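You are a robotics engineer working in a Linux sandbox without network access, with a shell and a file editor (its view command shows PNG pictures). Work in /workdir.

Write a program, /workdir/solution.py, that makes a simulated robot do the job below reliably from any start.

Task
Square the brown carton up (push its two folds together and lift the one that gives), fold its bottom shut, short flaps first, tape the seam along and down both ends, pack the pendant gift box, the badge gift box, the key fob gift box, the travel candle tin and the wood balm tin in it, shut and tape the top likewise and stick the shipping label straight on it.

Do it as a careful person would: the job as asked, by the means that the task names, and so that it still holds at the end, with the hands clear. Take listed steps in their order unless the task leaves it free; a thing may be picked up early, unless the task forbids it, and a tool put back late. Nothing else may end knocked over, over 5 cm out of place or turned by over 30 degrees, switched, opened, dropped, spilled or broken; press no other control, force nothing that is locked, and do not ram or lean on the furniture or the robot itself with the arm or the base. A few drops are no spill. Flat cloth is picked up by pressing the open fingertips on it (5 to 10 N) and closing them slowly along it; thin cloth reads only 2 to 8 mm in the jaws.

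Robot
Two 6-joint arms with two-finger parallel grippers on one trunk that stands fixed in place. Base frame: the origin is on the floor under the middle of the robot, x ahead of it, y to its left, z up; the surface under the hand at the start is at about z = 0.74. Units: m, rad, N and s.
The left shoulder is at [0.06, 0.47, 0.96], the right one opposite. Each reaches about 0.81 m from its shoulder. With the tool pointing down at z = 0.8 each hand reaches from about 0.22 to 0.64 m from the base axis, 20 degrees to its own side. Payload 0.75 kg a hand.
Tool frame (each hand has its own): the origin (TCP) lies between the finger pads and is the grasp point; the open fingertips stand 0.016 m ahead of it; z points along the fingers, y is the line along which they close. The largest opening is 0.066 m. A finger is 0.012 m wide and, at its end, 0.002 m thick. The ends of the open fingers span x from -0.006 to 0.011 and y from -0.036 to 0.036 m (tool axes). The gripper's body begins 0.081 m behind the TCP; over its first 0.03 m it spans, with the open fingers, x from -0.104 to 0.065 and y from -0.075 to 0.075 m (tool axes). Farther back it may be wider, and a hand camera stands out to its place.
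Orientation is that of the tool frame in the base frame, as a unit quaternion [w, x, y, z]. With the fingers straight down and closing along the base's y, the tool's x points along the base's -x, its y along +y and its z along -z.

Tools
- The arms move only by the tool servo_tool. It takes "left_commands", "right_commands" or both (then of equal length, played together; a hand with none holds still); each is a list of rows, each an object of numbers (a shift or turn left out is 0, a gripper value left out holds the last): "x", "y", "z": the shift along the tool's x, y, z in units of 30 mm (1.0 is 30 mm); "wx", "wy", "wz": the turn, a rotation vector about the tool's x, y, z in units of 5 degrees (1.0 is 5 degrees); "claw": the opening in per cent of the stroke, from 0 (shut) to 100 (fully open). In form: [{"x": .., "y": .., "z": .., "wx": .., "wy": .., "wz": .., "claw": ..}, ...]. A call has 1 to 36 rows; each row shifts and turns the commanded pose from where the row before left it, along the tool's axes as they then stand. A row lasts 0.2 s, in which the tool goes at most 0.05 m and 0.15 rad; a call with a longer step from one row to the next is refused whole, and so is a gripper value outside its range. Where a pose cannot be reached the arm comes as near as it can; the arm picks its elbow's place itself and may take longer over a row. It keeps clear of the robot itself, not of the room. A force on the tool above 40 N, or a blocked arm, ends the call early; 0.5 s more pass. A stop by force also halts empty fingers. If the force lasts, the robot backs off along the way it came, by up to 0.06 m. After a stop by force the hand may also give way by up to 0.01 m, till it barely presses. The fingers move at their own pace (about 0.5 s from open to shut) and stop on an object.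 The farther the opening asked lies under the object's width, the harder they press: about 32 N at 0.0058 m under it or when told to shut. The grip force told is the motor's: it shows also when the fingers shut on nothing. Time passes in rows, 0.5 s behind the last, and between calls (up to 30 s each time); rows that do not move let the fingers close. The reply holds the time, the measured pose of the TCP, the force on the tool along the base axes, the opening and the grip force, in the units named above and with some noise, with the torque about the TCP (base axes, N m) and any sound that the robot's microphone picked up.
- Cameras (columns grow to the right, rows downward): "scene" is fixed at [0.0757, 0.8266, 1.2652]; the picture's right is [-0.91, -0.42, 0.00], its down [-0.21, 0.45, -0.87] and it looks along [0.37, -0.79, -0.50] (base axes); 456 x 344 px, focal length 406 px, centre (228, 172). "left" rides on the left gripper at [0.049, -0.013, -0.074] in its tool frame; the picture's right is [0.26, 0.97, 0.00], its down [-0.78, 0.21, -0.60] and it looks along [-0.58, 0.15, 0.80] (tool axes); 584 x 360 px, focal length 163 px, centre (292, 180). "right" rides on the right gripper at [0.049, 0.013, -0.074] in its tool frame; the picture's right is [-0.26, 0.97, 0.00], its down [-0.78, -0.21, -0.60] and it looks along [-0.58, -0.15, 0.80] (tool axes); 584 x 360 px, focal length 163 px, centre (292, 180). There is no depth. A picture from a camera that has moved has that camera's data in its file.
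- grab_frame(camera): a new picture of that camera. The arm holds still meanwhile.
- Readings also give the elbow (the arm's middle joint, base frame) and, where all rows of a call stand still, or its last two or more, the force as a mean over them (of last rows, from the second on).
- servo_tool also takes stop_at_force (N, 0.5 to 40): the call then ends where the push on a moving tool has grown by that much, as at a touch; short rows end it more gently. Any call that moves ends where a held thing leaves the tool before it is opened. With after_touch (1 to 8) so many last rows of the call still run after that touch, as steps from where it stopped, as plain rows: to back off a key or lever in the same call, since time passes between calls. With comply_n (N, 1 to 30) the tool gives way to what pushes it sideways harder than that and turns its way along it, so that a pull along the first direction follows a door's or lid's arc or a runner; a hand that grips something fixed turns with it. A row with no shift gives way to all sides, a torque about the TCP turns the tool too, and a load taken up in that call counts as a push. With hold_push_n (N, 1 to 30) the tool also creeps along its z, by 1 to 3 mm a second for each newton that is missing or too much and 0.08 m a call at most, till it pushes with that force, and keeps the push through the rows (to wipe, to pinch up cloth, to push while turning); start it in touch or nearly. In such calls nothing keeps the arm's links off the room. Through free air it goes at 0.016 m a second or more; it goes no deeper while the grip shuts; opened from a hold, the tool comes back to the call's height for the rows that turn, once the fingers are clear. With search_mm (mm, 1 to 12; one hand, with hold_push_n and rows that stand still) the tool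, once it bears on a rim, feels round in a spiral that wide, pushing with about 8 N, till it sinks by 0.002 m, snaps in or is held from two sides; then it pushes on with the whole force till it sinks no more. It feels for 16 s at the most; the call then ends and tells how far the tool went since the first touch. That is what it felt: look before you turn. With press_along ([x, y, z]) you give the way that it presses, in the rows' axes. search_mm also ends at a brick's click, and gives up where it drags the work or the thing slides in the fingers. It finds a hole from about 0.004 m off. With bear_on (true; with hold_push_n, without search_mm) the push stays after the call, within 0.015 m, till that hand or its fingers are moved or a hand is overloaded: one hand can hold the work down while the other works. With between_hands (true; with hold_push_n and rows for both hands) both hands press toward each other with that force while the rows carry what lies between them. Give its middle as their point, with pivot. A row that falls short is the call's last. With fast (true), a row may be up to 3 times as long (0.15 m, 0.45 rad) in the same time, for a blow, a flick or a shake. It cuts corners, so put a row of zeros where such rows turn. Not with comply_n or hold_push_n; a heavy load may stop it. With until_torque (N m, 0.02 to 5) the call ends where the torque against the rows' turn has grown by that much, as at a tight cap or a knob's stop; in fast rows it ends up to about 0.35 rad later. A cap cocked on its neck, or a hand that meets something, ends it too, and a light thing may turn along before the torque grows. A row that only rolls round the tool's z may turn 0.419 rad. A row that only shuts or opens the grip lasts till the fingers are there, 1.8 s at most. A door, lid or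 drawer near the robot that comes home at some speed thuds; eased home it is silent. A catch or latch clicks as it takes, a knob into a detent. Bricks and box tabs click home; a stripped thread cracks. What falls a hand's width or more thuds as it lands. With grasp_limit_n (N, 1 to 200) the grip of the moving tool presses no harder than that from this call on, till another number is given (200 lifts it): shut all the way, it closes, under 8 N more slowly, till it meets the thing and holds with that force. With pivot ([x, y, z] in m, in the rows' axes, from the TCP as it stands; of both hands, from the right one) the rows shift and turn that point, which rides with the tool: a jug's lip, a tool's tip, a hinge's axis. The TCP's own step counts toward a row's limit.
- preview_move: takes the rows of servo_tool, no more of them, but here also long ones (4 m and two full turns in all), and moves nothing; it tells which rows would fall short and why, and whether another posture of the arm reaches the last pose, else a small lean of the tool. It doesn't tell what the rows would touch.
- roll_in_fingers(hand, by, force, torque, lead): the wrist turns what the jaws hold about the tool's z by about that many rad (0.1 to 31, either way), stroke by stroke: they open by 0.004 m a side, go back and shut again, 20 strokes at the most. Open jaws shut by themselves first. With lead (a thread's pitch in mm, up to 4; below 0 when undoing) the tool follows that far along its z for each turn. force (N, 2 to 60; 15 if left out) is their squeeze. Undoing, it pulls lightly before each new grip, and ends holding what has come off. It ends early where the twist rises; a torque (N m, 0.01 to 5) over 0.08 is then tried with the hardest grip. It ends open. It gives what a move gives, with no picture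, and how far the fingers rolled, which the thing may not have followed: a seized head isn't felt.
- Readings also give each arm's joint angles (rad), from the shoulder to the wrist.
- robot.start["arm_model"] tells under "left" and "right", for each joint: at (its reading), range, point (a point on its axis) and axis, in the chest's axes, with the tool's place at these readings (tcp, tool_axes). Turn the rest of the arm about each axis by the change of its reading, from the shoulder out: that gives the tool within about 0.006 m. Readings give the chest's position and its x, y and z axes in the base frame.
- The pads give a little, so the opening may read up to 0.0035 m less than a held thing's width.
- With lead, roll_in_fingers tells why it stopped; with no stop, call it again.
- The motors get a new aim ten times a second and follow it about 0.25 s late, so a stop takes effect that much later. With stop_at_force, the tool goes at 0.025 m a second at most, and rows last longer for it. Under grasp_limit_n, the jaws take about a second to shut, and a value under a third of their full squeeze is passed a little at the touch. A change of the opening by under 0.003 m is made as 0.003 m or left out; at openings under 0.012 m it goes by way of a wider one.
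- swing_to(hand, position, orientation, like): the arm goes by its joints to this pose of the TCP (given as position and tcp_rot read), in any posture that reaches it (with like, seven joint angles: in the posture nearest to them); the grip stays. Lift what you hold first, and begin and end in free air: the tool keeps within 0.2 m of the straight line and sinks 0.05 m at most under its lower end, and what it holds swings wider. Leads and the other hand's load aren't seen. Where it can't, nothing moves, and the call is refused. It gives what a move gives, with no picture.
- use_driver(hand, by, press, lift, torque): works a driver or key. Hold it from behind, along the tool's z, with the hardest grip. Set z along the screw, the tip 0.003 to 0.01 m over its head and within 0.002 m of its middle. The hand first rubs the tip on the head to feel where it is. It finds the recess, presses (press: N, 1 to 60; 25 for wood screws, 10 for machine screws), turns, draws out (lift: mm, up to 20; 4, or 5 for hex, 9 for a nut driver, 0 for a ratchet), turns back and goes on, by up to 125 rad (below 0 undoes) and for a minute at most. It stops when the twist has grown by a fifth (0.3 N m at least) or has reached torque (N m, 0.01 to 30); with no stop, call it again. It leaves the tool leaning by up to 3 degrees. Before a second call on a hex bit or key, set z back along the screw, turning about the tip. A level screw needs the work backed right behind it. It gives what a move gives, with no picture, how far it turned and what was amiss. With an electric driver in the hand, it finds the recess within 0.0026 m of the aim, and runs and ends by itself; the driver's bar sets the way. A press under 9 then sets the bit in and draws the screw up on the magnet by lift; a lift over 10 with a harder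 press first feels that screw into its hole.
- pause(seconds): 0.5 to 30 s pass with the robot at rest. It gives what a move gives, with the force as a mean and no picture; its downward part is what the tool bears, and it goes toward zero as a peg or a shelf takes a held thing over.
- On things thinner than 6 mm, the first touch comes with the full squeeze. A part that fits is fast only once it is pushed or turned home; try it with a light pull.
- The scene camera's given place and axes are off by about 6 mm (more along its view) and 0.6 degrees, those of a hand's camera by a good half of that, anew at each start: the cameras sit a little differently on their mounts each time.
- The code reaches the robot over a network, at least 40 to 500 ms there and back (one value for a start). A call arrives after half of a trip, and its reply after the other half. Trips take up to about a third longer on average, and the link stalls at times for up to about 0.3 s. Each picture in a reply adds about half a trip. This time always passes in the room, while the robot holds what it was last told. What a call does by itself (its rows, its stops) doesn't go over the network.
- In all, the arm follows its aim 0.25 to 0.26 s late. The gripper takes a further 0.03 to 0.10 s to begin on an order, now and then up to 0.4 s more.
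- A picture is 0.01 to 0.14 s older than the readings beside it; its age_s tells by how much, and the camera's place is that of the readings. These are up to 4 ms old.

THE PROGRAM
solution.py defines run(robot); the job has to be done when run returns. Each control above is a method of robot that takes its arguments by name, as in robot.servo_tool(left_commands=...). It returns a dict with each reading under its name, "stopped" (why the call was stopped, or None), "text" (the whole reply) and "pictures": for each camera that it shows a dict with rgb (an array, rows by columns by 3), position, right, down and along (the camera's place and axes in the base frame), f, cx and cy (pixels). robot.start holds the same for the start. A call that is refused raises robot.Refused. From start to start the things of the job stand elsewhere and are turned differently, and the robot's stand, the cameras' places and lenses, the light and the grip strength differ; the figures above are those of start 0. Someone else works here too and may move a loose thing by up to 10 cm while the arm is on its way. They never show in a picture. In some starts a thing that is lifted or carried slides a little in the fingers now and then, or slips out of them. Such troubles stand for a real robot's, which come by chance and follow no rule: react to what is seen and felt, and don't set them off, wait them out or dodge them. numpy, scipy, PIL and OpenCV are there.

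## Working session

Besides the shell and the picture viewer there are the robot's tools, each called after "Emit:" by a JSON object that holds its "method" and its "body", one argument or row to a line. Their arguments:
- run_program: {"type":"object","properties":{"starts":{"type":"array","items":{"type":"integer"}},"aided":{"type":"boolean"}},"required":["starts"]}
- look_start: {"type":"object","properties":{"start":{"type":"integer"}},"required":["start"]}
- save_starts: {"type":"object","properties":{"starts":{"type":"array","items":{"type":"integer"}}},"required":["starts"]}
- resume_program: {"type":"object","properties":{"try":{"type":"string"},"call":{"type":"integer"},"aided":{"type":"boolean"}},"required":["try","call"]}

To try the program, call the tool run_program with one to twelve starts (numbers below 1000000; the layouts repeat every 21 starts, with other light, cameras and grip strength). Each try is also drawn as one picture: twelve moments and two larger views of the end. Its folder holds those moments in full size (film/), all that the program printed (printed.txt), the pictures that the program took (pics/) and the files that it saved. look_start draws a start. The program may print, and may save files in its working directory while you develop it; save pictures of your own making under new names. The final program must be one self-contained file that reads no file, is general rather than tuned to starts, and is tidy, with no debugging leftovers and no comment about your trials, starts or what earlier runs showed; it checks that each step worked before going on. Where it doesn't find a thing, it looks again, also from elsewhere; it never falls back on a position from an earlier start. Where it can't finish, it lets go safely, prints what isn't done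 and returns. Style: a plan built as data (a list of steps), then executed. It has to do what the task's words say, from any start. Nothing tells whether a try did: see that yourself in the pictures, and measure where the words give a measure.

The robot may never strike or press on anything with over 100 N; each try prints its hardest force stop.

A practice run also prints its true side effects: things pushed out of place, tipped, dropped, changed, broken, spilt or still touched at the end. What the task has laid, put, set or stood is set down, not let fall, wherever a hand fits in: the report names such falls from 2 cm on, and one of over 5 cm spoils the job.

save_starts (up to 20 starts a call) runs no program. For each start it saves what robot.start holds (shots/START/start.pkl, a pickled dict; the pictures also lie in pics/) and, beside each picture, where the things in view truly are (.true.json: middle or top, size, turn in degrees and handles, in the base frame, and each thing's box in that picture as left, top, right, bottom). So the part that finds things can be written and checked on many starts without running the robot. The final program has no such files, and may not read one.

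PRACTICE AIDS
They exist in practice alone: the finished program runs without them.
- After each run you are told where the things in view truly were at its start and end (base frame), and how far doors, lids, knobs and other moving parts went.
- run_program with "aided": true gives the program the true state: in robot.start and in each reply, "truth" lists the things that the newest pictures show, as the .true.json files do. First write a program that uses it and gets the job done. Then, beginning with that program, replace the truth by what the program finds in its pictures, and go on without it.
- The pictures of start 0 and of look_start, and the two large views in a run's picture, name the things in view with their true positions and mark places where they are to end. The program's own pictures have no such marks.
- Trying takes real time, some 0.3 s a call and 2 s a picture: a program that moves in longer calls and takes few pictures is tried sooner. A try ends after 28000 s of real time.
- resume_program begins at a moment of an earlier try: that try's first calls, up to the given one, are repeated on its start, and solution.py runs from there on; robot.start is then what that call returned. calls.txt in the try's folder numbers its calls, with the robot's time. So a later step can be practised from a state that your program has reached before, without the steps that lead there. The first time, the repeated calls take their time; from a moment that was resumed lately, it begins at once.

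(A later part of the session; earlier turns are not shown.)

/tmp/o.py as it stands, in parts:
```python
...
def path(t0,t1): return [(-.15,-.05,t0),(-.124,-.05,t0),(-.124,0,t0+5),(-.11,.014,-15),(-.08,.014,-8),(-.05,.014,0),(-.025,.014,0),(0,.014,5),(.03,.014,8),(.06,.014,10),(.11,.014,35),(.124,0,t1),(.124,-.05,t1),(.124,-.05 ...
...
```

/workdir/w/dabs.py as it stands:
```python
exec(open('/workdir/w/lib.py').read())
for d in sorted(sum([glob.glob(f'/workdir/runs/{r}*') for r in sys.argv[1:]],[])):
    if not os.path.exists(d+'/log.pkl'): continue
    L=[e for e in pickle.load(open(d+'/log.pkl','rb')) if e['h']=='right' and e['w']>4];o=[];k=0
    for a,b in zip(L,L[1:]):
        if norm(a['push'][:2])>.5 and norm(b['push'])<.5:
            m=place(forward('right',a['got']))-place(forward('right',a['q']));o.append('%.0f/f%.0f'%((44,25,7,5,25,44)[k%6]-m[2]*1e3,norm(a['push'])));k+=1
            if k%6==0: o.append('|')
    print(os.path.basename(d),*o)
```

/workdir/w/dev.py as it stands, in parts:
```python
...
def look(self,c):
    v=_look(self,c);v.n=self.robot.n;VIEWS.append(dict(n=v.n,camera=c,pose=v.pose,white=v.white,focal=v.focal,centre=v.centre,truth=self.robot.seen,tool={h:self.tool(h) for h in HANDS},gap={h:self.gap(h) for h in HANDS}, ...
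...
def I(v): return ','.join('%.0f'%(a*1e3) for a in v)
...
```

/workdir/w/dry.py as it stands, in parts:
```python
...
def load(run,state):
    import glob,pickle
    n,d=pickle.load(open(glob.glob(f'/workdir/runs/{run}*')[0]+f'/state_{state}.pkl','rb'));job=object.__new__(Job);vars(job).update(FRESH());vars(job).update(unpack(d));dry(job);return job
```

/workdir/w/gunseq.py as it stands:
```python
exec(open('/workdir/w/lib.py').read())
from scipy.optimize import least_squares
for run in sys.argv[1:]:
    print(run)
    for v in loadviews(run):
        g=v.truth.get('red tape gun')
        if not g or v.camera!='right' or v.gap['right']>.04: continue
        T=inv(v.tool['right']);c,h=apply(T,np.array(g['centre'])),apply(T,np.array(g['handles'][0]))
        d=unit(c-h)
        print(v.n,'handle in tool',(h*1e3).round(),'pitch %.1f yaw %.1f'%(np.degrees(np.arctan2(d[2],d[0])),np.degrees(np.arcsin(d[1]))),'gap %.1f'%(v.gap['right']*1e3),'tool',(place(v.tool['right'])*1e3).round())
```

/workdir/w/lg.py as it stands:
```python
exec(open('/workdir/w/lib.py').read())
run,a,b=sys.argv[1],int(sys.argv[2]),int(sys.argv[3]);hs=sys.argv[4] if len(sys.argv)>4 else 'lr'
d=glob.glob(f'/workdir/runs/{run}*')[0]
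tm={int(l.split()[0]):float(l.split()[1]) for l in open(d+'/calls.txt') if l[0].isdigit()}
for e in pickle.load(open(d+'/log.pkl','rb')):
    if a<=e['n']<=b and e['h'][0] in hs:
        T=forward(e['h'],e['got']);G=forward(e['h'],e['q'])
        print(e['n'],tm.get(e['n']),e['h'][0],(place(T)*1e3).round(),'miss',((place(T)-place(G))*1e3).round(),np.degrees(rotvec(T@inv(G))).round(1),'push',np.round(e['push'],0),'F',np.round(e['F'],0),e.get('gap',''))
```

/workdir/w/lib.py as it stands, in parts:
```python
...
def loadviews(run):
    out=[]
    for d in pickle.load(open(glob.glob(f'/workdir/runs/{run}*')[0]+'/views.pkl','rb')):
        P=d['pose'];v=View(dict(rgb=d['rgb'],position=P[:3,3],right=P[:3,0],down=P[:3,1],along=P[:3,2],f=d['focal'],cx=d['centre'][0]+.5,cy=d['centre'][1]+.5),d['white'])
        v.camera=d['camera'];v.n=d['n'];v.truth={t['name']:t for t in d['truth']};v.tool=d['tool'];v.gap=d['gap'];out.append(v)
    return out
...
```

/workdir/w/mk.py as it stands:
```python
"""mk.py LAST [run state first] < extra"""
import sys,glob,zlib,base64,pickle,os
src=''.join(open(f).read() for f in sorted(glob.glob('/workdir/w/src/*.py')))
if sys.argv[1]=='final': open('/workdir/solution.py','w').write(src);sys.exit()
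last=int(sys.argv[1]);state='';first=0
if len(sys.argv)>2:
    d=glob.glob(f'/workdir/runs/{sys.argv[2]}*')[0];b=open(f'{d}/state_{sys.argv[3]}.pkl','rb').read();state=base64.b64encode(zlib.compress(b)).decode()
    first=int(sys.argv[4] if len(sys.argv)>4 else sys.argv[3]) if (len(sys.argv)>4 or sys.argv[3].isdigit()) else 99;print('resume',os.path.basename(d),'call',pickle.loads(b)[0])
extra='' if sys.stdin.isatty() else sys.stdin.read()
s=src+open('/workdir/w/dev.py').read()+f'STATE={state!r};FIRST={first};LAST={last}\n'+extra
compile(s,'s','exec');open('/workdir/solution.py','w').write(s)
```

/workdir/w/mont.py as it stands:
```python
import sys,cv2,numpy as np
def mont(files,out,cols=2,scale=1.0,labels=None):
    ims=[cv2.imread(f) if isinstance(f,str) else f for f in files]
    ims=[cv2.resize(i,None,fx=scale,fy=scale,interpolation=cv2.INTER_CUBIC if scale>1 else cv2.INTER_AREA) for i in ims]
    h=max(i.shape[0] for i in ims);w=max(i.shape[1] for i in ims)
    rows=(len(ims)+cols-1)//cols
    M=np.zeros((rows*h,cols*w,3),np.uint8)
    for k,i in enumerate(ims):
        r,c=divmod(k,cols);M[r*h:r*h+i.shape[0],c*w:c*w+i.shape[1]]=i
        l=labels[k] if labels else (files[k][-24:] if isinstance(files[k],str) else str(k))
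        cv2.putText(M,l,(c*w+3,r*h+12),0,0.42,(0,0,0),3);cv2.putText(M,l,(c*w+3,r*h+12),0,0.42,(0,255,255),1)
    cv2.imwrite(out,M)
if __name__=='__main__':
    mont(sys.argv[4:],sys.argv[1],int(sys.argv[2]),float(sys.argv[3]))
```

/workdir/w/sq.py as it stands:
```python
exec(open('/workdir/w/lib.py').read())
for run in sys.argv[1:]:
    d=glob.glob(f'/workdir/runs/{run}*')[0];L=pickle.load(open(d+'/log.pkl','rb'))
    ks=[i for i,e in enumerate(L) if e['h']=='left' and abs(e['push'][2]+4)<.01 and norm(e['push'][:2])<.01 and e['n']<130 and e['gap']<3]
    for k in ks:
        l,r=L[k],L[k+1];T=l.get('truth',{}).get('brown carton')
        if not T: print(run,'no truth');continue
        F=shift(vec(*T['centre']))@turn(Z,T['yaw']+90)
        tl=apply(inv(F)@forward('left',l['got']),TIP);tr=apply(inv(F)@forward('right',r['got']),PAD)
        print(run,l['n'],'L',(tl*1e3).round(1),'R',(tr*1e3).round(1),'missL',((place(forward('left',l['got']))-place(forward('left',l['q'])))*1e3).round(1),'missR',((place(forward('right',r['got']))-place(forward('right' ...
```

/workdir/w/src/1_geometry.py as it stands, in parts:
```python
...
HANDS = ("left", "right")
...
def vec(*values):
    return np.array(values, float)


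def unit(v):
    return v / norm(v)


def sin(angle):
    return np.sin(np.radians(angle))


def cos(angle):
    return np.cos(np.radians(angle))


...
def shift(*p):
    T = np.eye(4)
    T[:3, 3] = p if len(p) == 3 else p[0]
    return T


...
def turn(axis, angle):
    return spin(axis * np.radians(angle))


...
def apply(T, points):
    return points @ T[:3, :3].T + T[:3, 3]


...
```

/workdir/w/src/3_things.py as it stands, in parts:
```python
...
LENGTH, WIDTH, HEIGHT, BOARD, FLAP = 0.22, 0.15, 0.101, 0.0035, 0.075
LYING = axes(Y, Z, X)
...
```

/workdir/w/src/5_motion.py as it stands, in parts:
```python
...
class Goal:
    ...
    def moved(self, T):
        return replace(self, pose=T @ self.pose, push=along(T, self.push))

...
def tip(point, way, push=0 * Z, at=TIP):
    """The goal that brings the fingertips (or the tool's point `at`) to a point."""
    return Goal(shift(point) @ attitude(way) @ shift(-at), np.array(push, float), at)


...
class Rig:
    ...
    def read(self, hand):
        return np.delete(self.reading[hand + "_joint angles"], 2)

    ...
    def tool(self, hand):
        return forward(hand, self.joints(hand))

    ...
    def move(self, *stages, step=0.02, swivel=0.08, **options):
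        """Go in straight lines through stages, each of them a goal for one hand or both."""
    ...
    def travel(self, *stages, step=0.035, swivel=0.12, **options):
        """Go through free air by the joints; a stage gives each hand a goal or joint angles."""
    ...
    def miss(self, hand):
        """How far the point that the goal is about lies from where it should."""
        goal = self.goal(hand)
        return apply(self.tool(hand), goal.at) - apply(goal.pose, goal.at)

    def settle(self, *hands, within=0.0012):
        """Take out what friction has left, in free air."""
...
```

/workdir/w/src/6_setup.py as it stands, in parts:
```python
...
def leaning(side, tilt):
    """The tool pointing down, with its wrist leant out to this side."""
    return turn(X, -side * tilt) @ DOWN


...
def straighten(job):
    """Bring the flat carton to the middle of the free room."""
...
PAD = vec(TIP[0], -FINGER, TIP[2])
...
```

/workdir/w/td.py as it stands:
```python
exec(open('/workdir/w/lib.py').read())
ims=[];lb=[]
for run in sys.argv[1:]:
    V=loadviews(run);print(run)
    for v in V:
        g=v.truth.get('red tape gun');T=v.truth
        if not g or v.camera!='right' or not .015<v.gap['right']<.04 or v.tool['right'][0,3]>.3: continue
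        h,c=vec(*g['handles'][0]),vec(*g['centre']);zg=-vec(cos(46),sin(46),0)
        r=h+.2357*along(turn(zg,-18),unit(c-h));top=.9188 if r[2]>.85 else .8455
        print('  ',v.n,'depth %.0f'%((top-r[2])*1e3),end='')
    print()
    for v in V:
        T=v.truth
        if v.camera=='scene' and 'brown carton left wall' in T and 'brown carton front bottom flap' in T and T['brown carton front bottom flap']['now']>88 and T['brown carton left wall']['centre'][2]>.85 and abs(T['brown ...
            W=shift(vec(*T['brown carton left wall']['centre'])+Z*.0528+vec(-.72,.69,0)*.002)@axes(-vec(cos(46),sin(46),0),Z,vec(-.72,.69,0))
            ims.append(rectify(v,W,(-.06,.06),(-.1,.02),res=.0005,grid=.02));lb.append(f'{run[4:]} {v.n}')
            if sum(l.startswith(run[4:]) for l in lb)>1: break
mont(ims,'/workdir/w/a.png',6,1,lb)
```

```bash
cd /workdir; cat >> w/lib.py <<'E'
def rd(run):
    p=f'/workdir/runs/{run}'.rstrip('/')
    return p if os.path.isdir(p) else glob.glob(p+'*')[0]
E
sed -i "s#glob.glob(f'/workdir/runs/{run}\*')\[0\]+'/views.pkl'#rd(run)+'/views.pkl'#" w/lib.py
sed -i "s#glob.glob(f'/workdir/runs/{run}\*')\[0\]#rd(run)#" w/lg.py w/sq.py w/gunseq.py w/dabs.py w/td.py w/mc.py
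sed -i "s#d=glob.glob(f'/workdir/runs/{sys.argv\[2\]}\*')\[0\]#d=f'/workdir/runs/{sys.argv[2]}'#" w/mk.py
python3 w/sq.py 090_start1 090_start2 090_start3 090_start6 090_start8 090_start9 090_start10 090_start11 089_start0 089_start1 089_start2 089_start3 089_start6 089_start8 2>&1 | tail -40
for s in 10 11; do echo; head -c 2500 runs/090_start$s/printed.txt; done; ls runs/090_start10 runs/090_start10/film
```

```text
090_start1 60 L [  4.1 115.9  -2.5] R [   2.5 -260.6    1.8] missL [-0.6  5.7 -0.5] missR [ 1.6  0.2 -0.4] next 62
090_start1 111 L [  4.8 116.1  -2.5] R [   1.8 -261.2    3.4] missL [-0.6  6.1 -0.5] missR [ 1.2 -0.2  1.2] next 113
090_start2 59 L [ -1.8 118.2  -3.4] R [   1.  -257.3    2.6] missL [-1.2  4.2 -1.4] missR [-0.2 -0.5  0.5] next 61
090_start3 59 L [  2.5 114.7  -3.2] R [  -0.1 -261.4    3. ] missL [ 0.1  5.9 -1.2] missR [0.6 0.6 0.9] next 61
090_start6 51 L [  0.7 114.1  -3.4] R [   0.1 -261.9    3.5] missL [ 0.7  4.5 -1.4] missR [ 0.5 -0.8  1.4] next 53
090_start8 51 L [ -4.3 113.   -4.4] R [   4.3 -260.7    2.7] missL [-0.8  3.2 -2.4] missR [1.  0.2 0.6] next 53
090_start9 53 L [  5.3 110.4  -3.1] R [   4.5 -263.9    2.4] missL [ 0.   2.1 -1.1] missR [ 2.1 -1.3  0.2] next 55
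090_start10 56 L [  2.1 115.9  -3.2] R [   3.7 -260.2    1.5] missL [-0.7  3.6 -1.2] missR [ 0.6 -1.6 -0.8] next 58
090_start11 56 L [ -6.9 117.9  -5.2] R [  -3.9 -256.4    1.7] missL [-1.7  3.4 -3.2] missR [-0.1  0.1 -0.6] next 58
090_start11 98 L [ -7.2 116.8  -5.4] R [  -4.7 -256.1    3.5] missL [-3.   2.5 -3.3] missR [-0.6  0.8  1.2] next 100
Traceback (most recent call last):
  File "/workdir/w/sq.py", line 4, in <module>
    ks=[i for i,e in enumerate(L) if e['h']=='left' and abs(e['push'][2]+4)<.01 and norm(e['push'][:2])<.01 and e['n']<130 and e['gap']<3]
                                                                                                                               ~^^^^^^^
KeyError: 'gap'

 [0]    # 59 STOP row 10 (right hand): the arm was blocked; the commanded pose is now the me
 m0.53Could not square the carton up: the carton does not look as it should.
   FAILED at call 71 ['square_up:1018', 'track:905']
 >> 72  front [0.378, -0.015, 0.755] yaw -18.0 tilt 5 est [411.9  98.3 742. ] 0.1 2 w 2.0
Could not square the carton up: the flat carton is lost from sight.
   FAILED at call 84 ['square_up:995', 'straighten:970', 'refind_flat:948']
 >> 85  front [0.378, -0.015, 0.755] yaw -18.0 tilt 5 est [411.9  98.3 742. ] 0.1 2 w 2.0
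Could not square the carton up: the flat carton is lost from sight.
   FAILED at call 101 ['square_up:995', 'straighten:970', 'refind_flat:948']
 >> 102  front [0.378, -0.015, 0.755] yaw -18.0 tilt 5 est [411.9  98.3 742. ] 0.1 2 w 2.0
GAVE UP

 [0]    # 59 STOP row 11 (right hand): the arm was blocked; the commanded pose is now the me
 m0.57Could not square the carton up: the carton does not look as it should.
   FAILED at call 71 ['square_up:1018', 'track:905']
 >> 72  front [0.438, 0.046, 0.742] yaw 1.0 tilt 0 est [408.3  98.5 742. ] 0.2 2 w 2.0
 m0.95 [1] >> 110  front [0.417, -0.019, 0.742] yaw 1.0 tilt 0 est [414.1 -14.1 742. ] 1.5 77 w 76.4
    # 115 STOP row 1 (right hand): the force on the tool passed its limit at 49 N (the re
 m0.93 [2]Could not fold the bottom's short flaps: a short flap is not in the jaws.
   FAILED at call 136 ['fold_short_flaps:1116']
 >> 137  front [0.339, -0.032, 0.866] yaw 69.0 tilt 90 est [301.1  10.9 866. ] -2.8 86 w 31.9 lb -4 fb 7 ft 4 bb -22
 m0.29Could not fold the bottom's short flaps: the carton does not look as it should.
   FAILED at call 154 ['track:905']
 >> 155  front [0.362, -0.057, 0.866] yaw 69.0 tilt 90 est [301.1  10.9 866. ] -2.8 86 w 57.9 bb -16
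 m0.28Could not fold the bottom's short flaps: the carton does not look as it should.
   FAILED at call 167 ['track:905']
 >> 168  front [0.362, -0.057, 0.866] yaw 69.0 tilt 90 est [301.1  10.9 866. ] -2.8 86 w 57.9 bb -16
GAVE UP
runs/090_start10:
calls.txt
film
film.png
log.pkl
pics
printed.txt
solution.py
state_1.pkl
views.pkl

runs/090_start10/film:
00_0s.png
01_21s.png
02_40s.png
03_58s.png
04_78s.png
05_90s.png
06_109s.png
07_130s.png
08_149s.png
09_163s.png
10_183s.png
11_200s.png
```

```bash
cd /workdir; for s in 10 11 9 8 6 1; do echo == $s; python3 w/lg.py 090_start$s 52 66; done 2>&1 | cut -c1-150
```

```text
== 10
54 104.3 l [413. 230. 853.] miss [-1.  0. -0.] [-0.2  0.3 -0. ] push [0. 0. 0.] F [ 1. -0.  3.] 0.0
54 104.3 r [ 414. -149.  870.] miss [-1. -1. -0.] [ 0.1 -0.   0.3] push [0. 0. 0.] F [1. 1. 2.] 65.7
55 106.5 l [416. 230. 765.] miss [ 1.  0. -0.] [0.1 0.1 0.1] push [0. 0. 0.] F [-4.  0.  3.] 0.0
55 106.5 r [ 415. -148.  782.] miss [ 0. -0. -0.] [-0.  -0.1  0.1] push [0. 0. 0.] F [2. 1. 3.] 65.7
56 108.5 l [414. 221. 752.] miss [-1.  4. -1.] [0.1 0.6 0.3] push [ 0.  0. -4.] F [-9.  7. 11.] 0.0
56 108.5 r [ 416. -138.  770.] miss [ 1. -2. -1.] [-0.1  0.  -0.2] push [0. 0. 0.] F [-6. -4.  2.] 65.7
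58 118.8 l [438. 145. 752.] miss [23. 36. -8.] [ 1.5 -0.   3.5] push [ 0. -3.  1.] F [-5. 20. -1.] 0.0
58 118.8 r [ 433. -187.  907.] miss [ 18. -26.   2.] [-1.3 -1.2 -2. ] push [-0.  3. -1.] F [  6. -12.   4.] 66.1
62 127.6 l [407.  86. 842.] miss [-8. -8.  3.] [-0.5  0.1 -1.2] push [ 0. -4.  1.] F [-2. -0.  2.] 0.0
62 127.6 r [408. -55. 914.] miss [-7.  6. -0.] [0.1 0.4 1. ] push [-0.  4. -1.] F [-5. -4.  2.] 65.7
63 130.2 l [413. 101. 805.] miss [-2. -5.  3.] [-0.5  0.1 -0.6] push [ 0. -2.  1.] F [-5.  2.  3.] 0.0
63 130.2 r [ 411. -105.  924.] miss [-4.  4.  0.] [0.2 0.  0.5] push [-0.  2. -1.] F [ 1.  1. -3.] 65.7
64 132.7 l [414. 110. 755.] miss [-1. -0.  0.] [-0.3  0.2 -0.2] push [0. 0. 0.] F [-4.  2.  2.] 0.0
64 132.7 r [ 416. -115.  921.] miss [ 0. -1. -1.] [ 0.   0.2 -0.1] push [0. 0. 0.] F [ 1.  1. -4.] 65.7
65 134.7 r [ 414. -119.  936.] miss [-1.  0. -1.] [-0.1  0.1  0.1] push [0. 0. 0.] F [ 0.  1. -4.] 65.7
66 136.3 l [414. 125. 753.] miss [-1. -0. -2.] [-0.2  0.6 -0. ] push [0. 0. 0.] F [ 5. -3. -5.] 0.0
66 136.3 r [ 415. -139.  957.] miss [ 0. -0.  0.] [-0.1 -0.   0.1] push [0. 0. 0.] F [ 6.  4. -1.] 65.7
== 11
54 90.1 l [410. 230. 853.] miss [-0.  0. -0.] [-0.1  0.4 -0. ] push [0. 0. 0.] F [ 1. -0.  2.] 0.0
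54 90.1 r [ 412. -148.  871.] miss [-1. -0.  0.] [0.2 0.  0.1] push [0. 0. 0.] F [ 1. -0.  3.] 65.9
55 91.8 l [411. 230. 766.] miss [ 1. -0.  0.] [-0.1  0.3  0.4] push [0. 0. 0.] F [-3.  2.  2.] 0.0
55 91.8 r [ 411. -149.  783.] miss [-1. -1.  0.] [0.4 0.  0.1] push [0. 0. 0.] F [2. 2. 4.] 65.9
56 93.5 l [409. 221. 750.] miss [-2.  3. -3.] [ 0.1  0.5 -0. ] push [ 0.  0. -4.] F [-6.  4.  6.] 0.0
56 93.5 r [ 412. -136.  770.] miss [-0.  0. -1.] [-0.1  0.  -0.1] push [0. 0. 0.] F [-5. -4.  2.] 65.9
58 103.4 l [432. 144. 752.] miss [21. 35. -9.] [1.6 0.1 3. ] push [ 0. -3.  1.] F [-4. 19. -1.] 0.0
58 103.4 r [ 428. -185.  907.] miss [ 16. -24.   2.] [-1.1 -0.8 -2. ] push [-0.  3. -1.] F [  6. -11.   5.] 65.9
62 111.4 l [405.  85. 843.] miss [-6. -8.  4.] [-0.8 -0.  -1. ] push [ 0. -4.  1.] F [1. 0. 2.] 0.0
62 111.4 r [404. -54. 915.] miss [-7.  7.  0.] [0.  0.3 1. ] push [-0.  4. -1.] F [-4. -3.  1.] 65.9
63 113.8 l [410. 103. 804.] miss [-2. -4.  2.] [-0.3  0.2 -0.4] push [ 0. -2.  1.] F [-4.  3.  2.] 0.0
63 113.8 r [ 409. -105.  924.] miss [-4.  3. -0.] [0.1 0.5 0.4] push [-0.  2. -1.] F [ 0.  1. -5.] 65.9
64 116.0 l [411. 110. 756.] miss [ 0. -0.  1.] [-0.1  0.2  0.1] push [0. 0. 0.] F [-5.  4.  5.] 0.0
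64 116.0 r [ 411. -113.  922.] miss [-1.  0. -0.] [ 0.1  0.2 -0.2] push [0. 0. 0.] F [ 0.  0. -5.] 65.9
65 117.8 r [ 411. -119.  936.] miss [-1.  0. -1.] [0.1 0.2 0.1] push [0. 0. 0.] F [-0. -0. -5.] 65.9
66 119.2 l [409. 122. 757.] miss [-2. -4.  1.] [-0.6  0.4 -0.4] push [0. 0. 0.] F [ 6. -5. -4.] 0.0
66 119.2 r [ 411. -138.  957.] miss [-1.  1.  1.] [ 0.2 -0.   0.3] push [0. 0. 0.] F [ 6.  4. -1.] 65.9
== 9
52 93.2 l [418. 228. 767.] miss [ 1. -0.  1.] [ 0.2 -0.2  0.2] push [0. 0. 0.] F [ 1. -0. -4.] 0.0
53 95.4 l [416. 218. 753.] miss [ 0.  2. -1.] [ 0.4 -0.1  0.1] push [ 0.  0. -4.] F [-5.  4.  7.] 0.0
53 95.4 r [ 416. -139.  771.] miss [ 2. -1.  0.] [-0.  -0.5 -0.2] push [0. 0. 0.] F [-5. -3.  1.] 66.0
55 105.6 l [418. 107. 764.] miss [3. 1. 4.] [-0.3 -0.2  0.5] push [-0. -3.  1.] F [-3.  6.  2.] 0.0
55 105.6 r [ 415. -163.  909.] miss [ 2. -0.  3.] [ 0.2 -0.6 -0.2] push [ 0.  3. -1.] F [6. 1. 1.] 66.0
56 110.6 l [416.  95. 837.] miss [ 0.  4. -3.] [ 0.6 -0.1  0.1] push [-0. -4.  1.] F [ 0.  6. -1.] 0.0
56 110.6 r [419. -66. 920.] miss [ 5. -3.  5.] [ 0.3 -0.3 -0.6] push [ 0.  4. -1.] F [-5. -9.  8.] 65.5
57 113.2 l [414. 100. 806.] miss [-1. -4.  4.] [-0.4 -0.2 -0.6] push [-0. -2.  1.] F [-5.  2.  1.] 0.0
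57 113.2 r [ 413. -106.  928.] miss [-1.  4.  4.] [ 0.5 -0.5  0.3] push [ 0.  2. -1.] F [ 1.  1. -3.] 65.8
58 115.5 l [416. 108. 758.] miss [ 0. -1.  2.] [ 0.  -0.3 -0. ] push [0. 0. 0.] F [-4.  3.  2.] 0.0
58 115.5 r [ 415. -115.  927.] miss [ 2. -0.  5.] [ 0.3 -0.7 -0.2] push [0. 0. 0.] F [-1. -1. -3.] 66.0
59 117.5 r [ 415. -121.  939.] miss [2. 0. 3.] [ 0.1 -0.4  0.1] push [0. 0. 0.] F [ 1.  1. -3.] 66.0
60 119.1 l [415. 122. 757.] miss [-0. -2.  1.] [-0.1  0.1 -0.2] push [0. 0. 0.] F [ 5. -4. -5.] 0.0
60 119.1 r [ 415. -142.  959.] miss [ 1. -1.  2.] [-0.1 -0.3 -0. ] push [0. 0. 0.] F [ 5.  4. -2.] 66.0
61 121.2 l [415. 153. 889.] miss [-0. -0.  3.] [-0.1 -0.2  0.1] push [0. 0. 0.] F [ 0. -0. -3.] 0.0
61 121.2 r [ 415. -163. 1009.] miss [ 1. -2.  3.] [ 0.2 -0.2 -0.3] push [0. 0. 0.] F [ 1.  0. -4.] 66.0
62 123.4 l [ 351.  208. 1050.] miss [-2.  1.  4.] [-0.5 -0.2  0. ] push [0. 0. 0.] F [ 2. -0. -4.] 65.5
62 123.4 r [ 351. -223. 1048.] miss [-2.  1.  3.] [-0.1 -0.  -0.1] push [0. 0. 0.] F [ 5.  2. -1.] 66.0
66 128.9 l [384. 131. 957.] miss [-2.  1.  1.] [-0.2  0.1 -0.2] push [0. 0. 0.] F [ 0. -0.  2.] 65.5
66 128.9 r [ 382. -195.  958.] miss [-0.  0.  2.] [0.2 0.1 0.4] push [0. 0. 0.] F [1. 0. 2.] 66.0
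== 8
53 93.6 l [416. 109. 763.] miss [2. 1. 3.] [-0.1  0.2  0.5] push [ 0. -3.  1.] F [-4.  5.  2.] 0.0
53 93.6 r [ 413. -160.  907.] miss [-1.  2.  2.] [ 0.3 -0.1 -0.1] push [-0.  3. -1.] F [ 6.  2. -1.] 66.0
54 98.4 l [414.  97. 837.] miss [ 1.  4. -2.] [0.6 0.6 0.2] push [ 0. -4.  1.] F [ 0.  5. -1.] 0.0
54 98.4 r [416. -63. 920.] miss [ 3. -1.  5.] [ 0.3 -0.2 -0.7] push [-0.  4. -1.] F [ -5. -10.   7.] 66.0
55 100.8 l [413. 104. 805.] miss [-0. -2.  2.] [-0.3 -0.1 -0.2] push [ 0. -2.  1.] F [-4.  4.  2.] 0.0
55 100.8 r [ 411. -105.  927.] miss [-2.  4.  3.] [ 0.6 -0.1  0.1] push [-0.  2. -1.] F [ 2.  1. -4.] 66.0
56 103.0 l [414. 111. 756.] miss [1. 1. 1.] [-0.1  0.3  0.4] push [0. 0. 0.] F [-4.  4.  2.] 0.0
56 103.0 r [ 415. -113.  925.] miss [1. 1. 3.] [ 0.2 -0.4 -0.2] push [0. 0. 0.] F [-1. -1. -3.] 66.0
57 104.8 r [ 414. -118.  937.] miss [-0.  2.  0.] [ 0.1 -0.1 -0. ] push [0. 0. 0.] F [-0.  1. -4.] 66.0
58 106.2 l [413. 126. 755.] miss [-1.  1. -0.] [ 0.1  0.4 -0.1] push [0. 0. 0.] F [ 4. -4. -4.] 0.0
58 106.2 r [ 413. -139.  957.] miss [-1.  1.  0.] [-0.1  0.1 -0.1] push [0. 0. 0.] F [ 6.  4. -0.] 66.0
59 108.2 l [414. 155. 887.] miss [-0. -0.  2.] [-0.1  0.1  0.2] push [0. 0. 0.] F [ 1.  0. -4.] 0.0
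59 108.2 r [ 414. -159. 1008.] miss [0. 1. 1.] [ 0.1 -0.1 -0.4] push [0. 0. 0.] F [ 0.  1. -4.] 66.0
60 109.9 l [ 354.  210. 1048.] miss [1. 2. 3.] [-0.5  0.1  0.3] push [0. 0. 0.] F [ 1. -2. -3.] 66.0
60 109.9 r [ 352. -224. 1046.] miss [-1. -1.  1.] [ 0.2 -0.1 -0.2] push [0. 0. 0.] F [6. 3. 0.] 66.0
64 114.5 l [379. 134. 957.] miss [-1.  1.  1.] [-0.2  0.4 -0.6] push [0. 0. 0.] F [ 1. -1.  3.] 66.0
64 114.5 r [ 378. -192.  956.] miss [-2. -0.  0.] [0.  0.5 0.3] push [0. 0. 0.] F [ 2. -0.  3.] 66.0
65 116.5 l [380. 113. 848.] miss [-0.  1.  2.] [-0.5  0.2  0.1] push [0. 0. 0.] F [-3.  1.  3.] 66.0
65 116.5 r [ 381. -171.  853.] miss [1. 1. 7.] [ 1.4 -0.5  0.2] push [0. 0. 0.] F [-5. -3. 10.] 66.0
66 117.2 l [381. 112. 846.] miss [ 0. -0. -0.] [-0.1 -0.1 -0.3] push [0. 0. 0.] F [-2.  1.  2.] 66.0
66 117.2 r [ 381. -170.  853.] miss [0. 2. 7.] [ 1.4 -0.5  0.5] push [0. 0. 0.] F [-3. -3. 14.] 66.0
== 6
53 100.5 l [419. 111. 761.] miss [2. 1. 1.] [-0.1 -0.1  0.2] push [-0. -3.  1.] F [-4.  7.  2.] 0.0
53 100.5 r [ 416. -159.  907.] miss [-0.  1.  1.] [ 0.  -0.1  0.1] push [ 0.  3. -1.] F [6. 2. 0.] 65.9
54 105.4 l [418.  98. 836.] miss [ 1.  3. -3.] [ 0.3 -0.1  0.1] push [-0. -4.  1.] F [ 1.  4. -0.] 0.0
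54 105.4 r [419. -59. 919.] miss [2. 0. 5.] [ 0.6  0.2 -0.2] push [ 0.  4. -1.] F [ -5. -10.   6.] 65.5
55 107.9 l [415. 104. 803.] miss [-2. -3.  0.] [-0.4  0.1 -0.4] push [-0. -2.  1.] F [-5.  3.  2.] 0.0
55 107.9 r [ 413. -103.  928.] miss [-4.  4.  3.] [0.5 0.4 0.5] push [ 0.  2. -1.] F [ 1.  0. -2.] 65.7
56 110.2 l [417. 112. 755.] miss [ 0.  0. -0.] [-0.2  0.1  0.2] push [0. 0. 0.] F [-4.  2.  2.] 0.0
56 110.2 r [ 417. -112.  927.] miss [1. 0. 5.] [ 0.4  0.1 -0.2] push [0. 0. 0.] F [-3. -1. -3.] 65.9
57 112.0 r [ 416. -117.  938.] miss [-1.  1.  1.] [0.3 0.4 0.1] push [0. 0. 0.] F [ 1. -0. -5.] 65.9
58 113.5 l [415. 127. 754.] miss [-2.  0. -1.] [-0.   0.3 -0.2] push [0. 0. 0.] F [ 6. -3. -6.] 0.0
58 113.5 r [ 416. -138.  959.] miss [-0.  0.  2.] [0.2 0.2 0.2] push [0. 0. 0.] F [ 7.  4. -2.] 65.9
59 115.7 l [417. 158. 886.] miss [0. 1. 1.] [-0.1  0.3  0.1] push [0. 0. 0.] F [ 3. -1. -3.] 0.0
59 115.7 r [ 416. -159. 1008.] miss [-1. -1.  1.] [ 0.2  0.3 -0. ] push [0. 0. 0.] F [ 1.  0. -5.] 65.9
60 117.7 l [ 352.  212. 1044.] miss [-1.  3. -1.] [-0.1 -0.1  0.2] push [0. 0. 0.] F [ 1. -1. -3.] 65.7
60 117.7 r [ 352. -224. 1047.] miss [-1. -2.  2.] [ 0.2 -0.1 -0.1] push [0. 0. 0.] F [4. 3. 1.] 65.9
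64 122.7 l [380. 134. 956.] miss [-4.  0. -0.] [-0.2  0.1 -0.7] push [0. 0. 0.] F [ 2. -0.  2.] 65.7
64 122.7 r [ 380. -192.  957.] miss [-2. -0.  1.] [0.4 0.4 0.2] push [0. 0. 0.] F [ 1. -0.  2.] 65.9
65 125.0 l [383. 112. 847.] miss [-1. -1.  1.] [-0.6 -0.2  0.1] push [0. 0. 0.] F [-3.  2.  4.] 65.7
65 125.0 r [ 383. -170.  854.] miss [0. 0. 8.] [ 1.6 -0.7  0.2] push [0. 0. 0.] F [-6. -4. 12.] 65.9
66 125.8 l [383. 112. 846.] miss [-1. -1. -0.] [-0.   0.1 -0.7] push [0. 0. 0.] F [-2.  1.  1.] 65.7
66 125.8 r [ 382. -170.  854.] miss [-0.  1.  8.] [ 1.3 -0.2  0.5] push [0. 0. 0.] F [-4. -4. 18.] 66.1
== 1
52 98.0 l [384. 183. 944.] miss [ 1. -2. -1.] [-0.   0.1  0.2] push [0. 0. 0.] F [ 0. -0. -5.] 0.0
52 98.0 r [ 381. -123.  946.] miss [-2.  2.  1.] [ 0.1 -0.3  0.1] push [0. 0. 0.] F [ 0.  0. -5.] 0.0
56 100.7 l [404. 226. 855.] miss [-2. -1.  1.] [ 0.2  0.1 -0.3] push [0. 0. 0.] F [1. 0. 2.] 0.0
56 100.7 r [ 419. -150.  871.] miss [-2.  0.  1.] [ 0.2  0.2 -0.1] push [0. 0. 0.] F [1. 1. 2.] 66.0
57 102.4 l [404. 227. 766.] miss [-1.  0.  0.] [ 0.1  0.2 -0.2] push [0. 0. 0.] F [-4.  1.  3.] 0.0
57 102.4 r [ 419. -152.  782.] miss [-2. -1. -0.] [-0.2  0.6 -0.1] push [0. 0. 0.] F [ 0. -0.  2.] 66.0
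58 103.3 l [405. 227. 765.] miss [-1. -0. -1.] [-0.1  0.2  0.2] push [0. 0. 0.] F [-4.  2.  4.] 0.0
58 103.3 r [ 422. -151.  782.] miss [ 0. -0. -1.] [ 0.  -0.1 -0.1] push [0. 0. 0.] F [-4. -3.  2.] 66.0
59 104.2 l [406. 226. 765.] miss [-0. -0. -1.] [-0.1 -0.  -0. ] push [0. 0. 0.] F [-2. -0. -2.] 0.0
60 106.2 l [406. 220. 753.] miss [-1.  6. -0.] [0.2 0.4 0.4] push [ 0.  0. -4.] F [-12.  10.  16.] 0.0
60 106.2 r [ 423. -139.  770.] miss [ 2.  0. -0.] [ 0.1 -0.3  0.3] push [0. 0. 0.] F [-5. -4.  2.] 66.0
62 116.3 l [409. 102. 763.] miss [-2. -4.  3.] [-0.2 -0.1 -0.2] push [ 0. -3.  1.] F [-4.  4.  1.] 0.0
62 116.3 r [ 420. -158.  905.] miss [-2.  5. -0.] [ 0.2 -0.2  0.5] push [-0.  3. -1.] F [ 6.  4. -2.] 66.0
```

View /workdir/runs/090_start10/film.png

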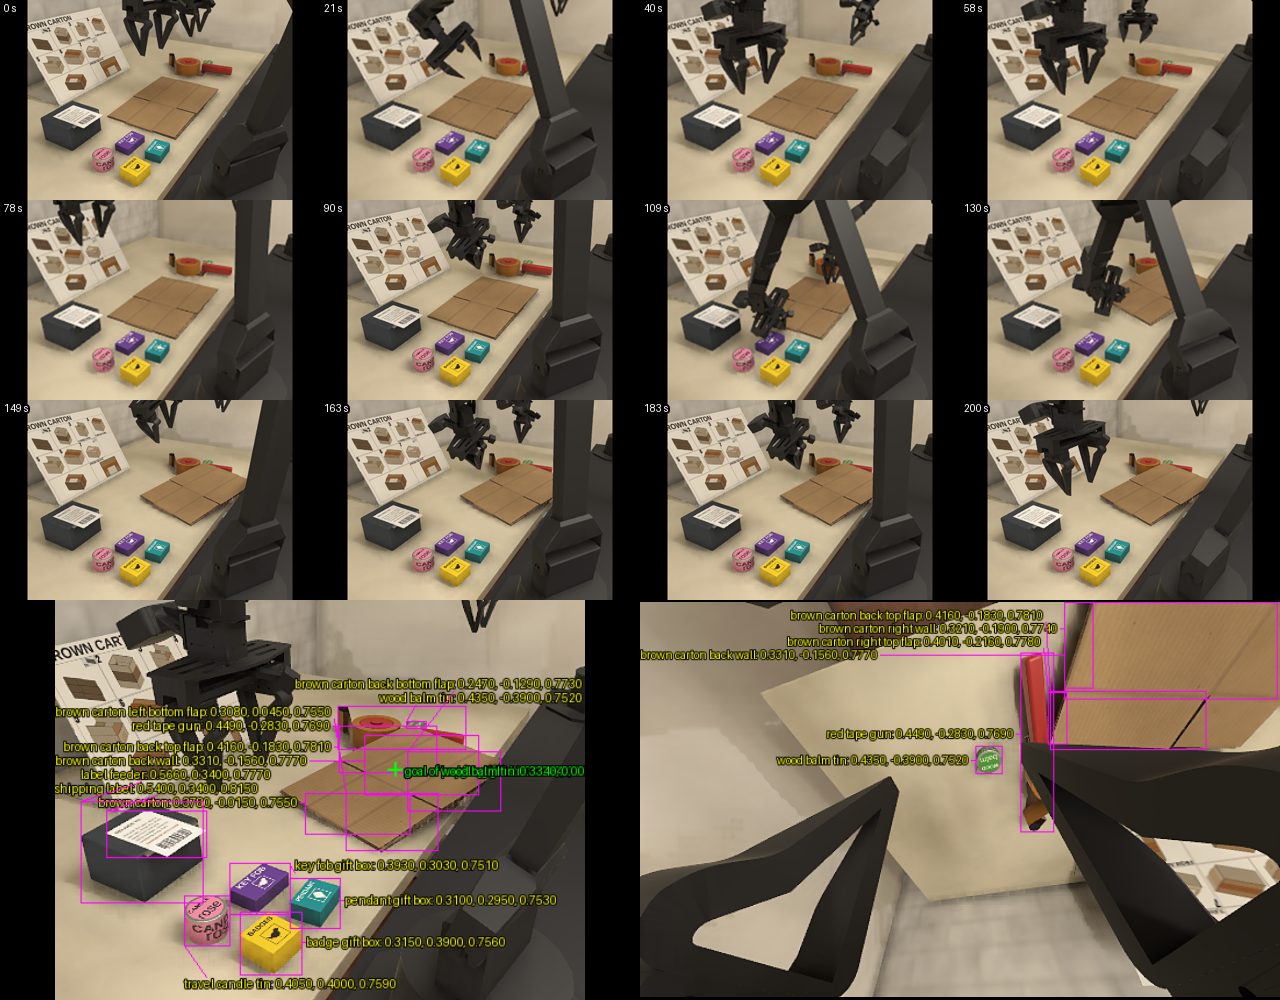

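```bash
cd /workdir; python3 - <<'E'
exec(open('/workdir/w/lib.py').read())
for run in ['090_start10','090_start11','090_start1','090_start9','090_start6']:
    L=pickle.load(open(rd(run)+'/log.pkl','rb'))
    for e in L:
        if 55<=e['n']<=66 and e['h']=='left':
            T=e['truth']
            print(run,e['n'],{k[6:]:(t['centre'],t.get('yaw'),t.get('tilt'),t.get('now')) for k,t in T.items() if 'carton' in k})
E
cat runs/090_start1/printed.txt | head -c 900
```

```text
 [0]    # 63 STOP row 20 (right hand): the arm was blocked; the commanded pose is now the me
    # 66 STOP row 5 (left hand): the arm was blocked; the commanded pose is now the meas
    # 69 STOP row 5 (left hand): the arm was blocked; the commanded pose is now the meas
    # 72 STOP row 5 (right hand): the arm was blocked; the commanded pose is now the mea
    # 75 STOP row 5 (right hand): the arm was blocked; the commanded pose is now the mea
Could not square the carton up: stopped in row 5 (right hand): the arm was blocked; the commanded pose is now the measured one.
   FAILED at call 77 ['square_up:1012', 'move:757', 'play:1739', 'play:745']
 >> 78   w 10.400000000000006
 m0.96 [1] >> 123  front [0.414, -0.02, 0.742] yaw 2.0 tilt 0 est [417.  -20.1 742. ] 1.4 78 w 77.9
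 m0.95 [2] m0.94 [3] >> 155  c 417,-77,866 y45 e 3,-2,-0 0.1 w 88.9
 m0.96 [4]44/f4 26/f4 -2/f3 5/f5 25/f4 42/f5  m0Traceback (most recent call last):
  File "<stdin>", line 7, in <module>
KeyError: 'centre'
```

```bash
cd /workdir; cat > /tmp/e1.py <<'E'
def sqhands(job,dz=0,ldz=0):
    fold = job.carton.pose @ shift(-LENGTH / 2, -WIDTH / 2 - 0.003, 0) @ inv(LYING)
    def hands(angle, squeeze, left_tilt, right_tilt, drift, tipped, press, play=0, lift=0):
        T = shift(0, -drift, lift) @ turn(X, tipped)
        left = apply(T, vec(0, LENGTH + 0.001 + play, ldz))
        right = apply(T, vec(0, -WIDTH * cos(angle) - play, WIDTH * sin(angle) - 0.001+dz))
        inward = unit(left - right)
        return {"left": tip(left, leaning(1, left_tilt), -squeeze * inward - Z * press).moved(fold),
                "right": tip(right, leaning(-1, right_tilt), squeeze * inward, PAD).moved(fold)}
    return hands
def show(job,tag):
    r=job.rig;r.look('scene');T=r.robot.T;c=T['brown carton'];w=[t['now'] if 'back' not in k else 180-t['now'] for k,t in T.items() if 'wall' in k and t['n']==r.robot.n]
    print(r.robot.n,tag,'w',w[:1],'c',I(c['centre']),'tilt',c['tilt'],'missL',I(r.miss('left')),'R',I(r.miss('right')),'tipR',I(apply(r.tool('right'),PAD)),'F',I(np.array(r.reading['left_wrist_force'])/1e3),I(np.array(r.reading['right_wrist_force'])/1e3))
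def trial(job,stages,dz=0,lt=32,rt=20,press=8):
    rig=job.rig;straighten(job);hands=sqhands(job,dz);print('trial',dz,lt,rt,press)
    rig.travel(hands(2, 0, lt, rt, 0, 0, 0, 0.012, 0.1), claw={"left": 0, "right": 100})
    rig.move(hands(2, 0, lt, rt, 0, 0, 0, 0.012, 0.012))
    rig.settle(*HANDS)
    rig.move(hands(2, 0, lt, rt, 0, 0, 0, 0.006), hands(2, 0, lt, rt, 0, 0, 4), step=0.004)
    show(job,'touch')
    for a,s in stages:
        rig.move(hands(a,s,lt,rt,0,0,press),step=.004);show(job,(a,s))
    rig.move(hands(2,4,lt,rt,0,0,4),hands(2,0,lt,rt,0,0,0,.012),hands(2,0,lt,rt,0,0,0,.012,.1),step=.008);show(job,'end')
E
(cat /tmp/e1.py; cat <<'E'
def extra(job):
    trial(job,[(2,6),(4,10),(7,18),(12,14),(12,22),(12,28)])
E
) | python3 w/mk.py 0 090_start10 1
```

```text
resume 090_start10 call 41
```

Emit:
{"method": "resume_program", "body": {
  "try": "090_start10",
  "call": 41,
  "aided": true
}}

```text
start 10: the program ran to its end; ended at 128 s after 33 calls; force stops 0; side effects: none; picture: runs/091_start10/film.png
truly, at the start (base frame, m): brown carton middle [0.425, 0.105, 0.742], turned -90.0 degrees; pendant gift box middle [0.31, 0.295, 0.753], turned -86.0 degrees; brown carton inside top [0.38, 0.105, 0.818], turned -90.0 degrees; badge gift box middle [0.315, 0.39, 0.756], turned -96.0 degrees; key fob gift box middle [0.395, 0.3, 0.751], turned -93.0 degrees; travel candle tin middle [0.405, 0.4, 0.759], turned -90.0 degrees; wood balm tin middle [0.435, -0.39, 0.752], turned -90.0 degrees; shipping label middle [0.54, 0.34, 0.815], turned -90.0 degrees; brown carton back bottom flap middle [0.336, -0.045, 0.751], turned to 0.0 degrees (shut 90.0, open 0.0); brown carton back wall middle [0.425, -0.045, 0.751], turned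 to 178.0 degrees (shut 90.0, open 0.0); brown carton front bottom flap middle [0.336, 0.105, 0.742], turned to 0.0 degrees (shut 90.0, open 0.0); brown carton left bottom flap middle [0.34, 0.14, 0.748], turned to 0.0 degrees (shut 90.0, open 0.0); brown carton left wall middle [0.425, 0.14, 0.748], turned to 2.0 degrees (shut 90.0, open 0.0); brown carton back top flap middle [0.514, -0.045, 0.751], turned to 0.0 degrees (shut 90.0, open 0.0); brown carton front top flap middle [0.514, 0.105, 0.742], turned to 0.0 degrees (shut 90.0, open 0.0); brown carton left top flap middle [0.51, 0.14, 0.748], turned to 0.0 degrees (shut 90.0, open 0.0)
truly, at the end (base frame, m): brown carton middle [0.411, 0.113, 0.742], turned -88.0 degrees; pendant gift box middle [0.31, 0.295, 0.753], turned -86.0 degrees; brown carton inside top [0.367, 0.112, 0.818], turned -88.0 degrees; badge gift box middle [0.315, 0.39, 0.756], turned -96.0 degrees; key fob gift box middle [0.395, 0.3, 0.751], turned -93.0 degrees; travel candle tin middle [0.405, 0.4, 0.759], turned -90.0 degrees; wood balm tin middle [0.435, -0.39, 0.752], turned -90.0 degrees; shipping label middle [0.54, 0.34, 0.815], turned -90.0 degrees; brown carton left wall middle [0.411, 0.148, 0.748], turned to 2.0 degrees (shut 90.0, open 0.0); brown carton left top flap middle [0.495, 0.15, 0.748], turned to 0.2 degrees (shut 90.0, open 0.0); brown carton left bottom flap middle [0.326, 0.146, 0.749], turned to -0.7 degrees (shut 90.0, open 0.0); brown carton back wall middle [0.416, -0.037, 0.751], turned to 178.0 degrees (shut 90.0, open 0.0); brown carton right bottom flap middle [0.332, -0.074, 0.744], turned to 0.1 degrees (shut 90.0, open 0.0); red tape gun middle [0.449, -0.285, 0.769], turned 5.0 degrees; brown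 carton back bottom flap middle [0.327, -0.039, 0.751], turned to -0.0 degrees (shut 90.0, open 0.0); brown carton front top flap middle [0.5, 0.115, 0.742], turned to 0.2 degrees (shut 90.0, open 0.0)
truly, parts that move: brown carton back bottom flap turns from 90 (shut) to 0 (open) degrees: 0 at the start, -0.4 to 0 on the way, -0 at the end; brown carton back wall turns from 90 (shut) to 0 (open) degrees: 178 at the start, 178 to 178 on the way, 178 at the end; brown carton front bottom flap turns from 90 (shut) to 0 (open) degrees: 0 at the start, 0 to 0.6 on the way, 0.6 at the end; brown carton left bottom flap turns from 90 (shut) to 0 (open) degrees: 0 at the start, -0.7 to 0 on the way, -0.7 at the end; brown carton left wall turns from 90 (shut) to 0 (open) degrees: 2 at the start, 2 to 2 on the way, 2 at the end; brown carton back top flap turns from 90 (shut) to 0 (open) degrees: 0 at the start, 0 to 0 on the way, 0 at the end; brown carton front top flap turns from 90 (shut) to 0 (open) degrees: 0 at the start, 0 to 0.3 on the way, 0.2 at the end; brown carton left top flap turns from 90 (shut) to 0 (open) degrees: 0 at the start, 0 to 0.2 on the way, 0.2 at the end
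trial 0 32 20 8
57 touch w [2.0] c 410,97,742 tilt 0 missL -1,3,-1 R 1,-1,-1 tipR 413,-163,743 F -7,6,10 -6,-4,2
59 (2, 6) w [2.0] c 410,100,742 tilt 0 missL -0,1,-1 R -2,3,-1 tipR 409,-159,744 F -6,10,12 2,-4,-4
61 (4, 10) w [2.0] c 410,100,743 tilt 1 missL -0,1,-1 R -1,3,-1 tipR 410,-159,748 F -2,12,3 2,-8,-6
63 (7, 18) w [2.0] c 411,100,745 tilt 2 missL -0,2,-1 R -1,2,-2 tipR 410,-159,755 F -0,19,-2 -0,-17,-6
65 (12, 14) w [2.0] c 411,100,749 tilt 4 missL 0,2,-2 R 2,1,-1 tipR 413,-158,769 F 6,13,1 -1,-14,-4
67 (12, 22) w [2.0] c 412,100,750 tilt 4 missL 0,2,-1 R 2,1,0 tipR 413,-158,770 F 1,21,-3 -0,-20,-4
    # 68 STOP row 1 (left hand): the arm was blocked; the commanded pose is now the meas
72 (12, 28) w [2.0] c 369,47,746 tilt 2 missL -33,-52,6 R -36,61,13 tipR 375,-97,783 F -1,0,-4 2,1,-4
74 end w [2.0] c 411,113,742 tilt 0 missL 1,1,0 R 1,-1,-1 tipR 412,-175,843 F 1,-1,-4 0,1,-4
```

```bash
cd /workdir; (cat /tmp/e1.py; cat <<'E'
def extra(job):
    for dz in (.002,.0045,.007):
        trial(job,[(2,6),(2,12),(4,12),(7,14),(12,12)],dz)
E
) | python3 w/mk.py 0 090_start10 1
```

```text
resume 090_start10 call 41
```

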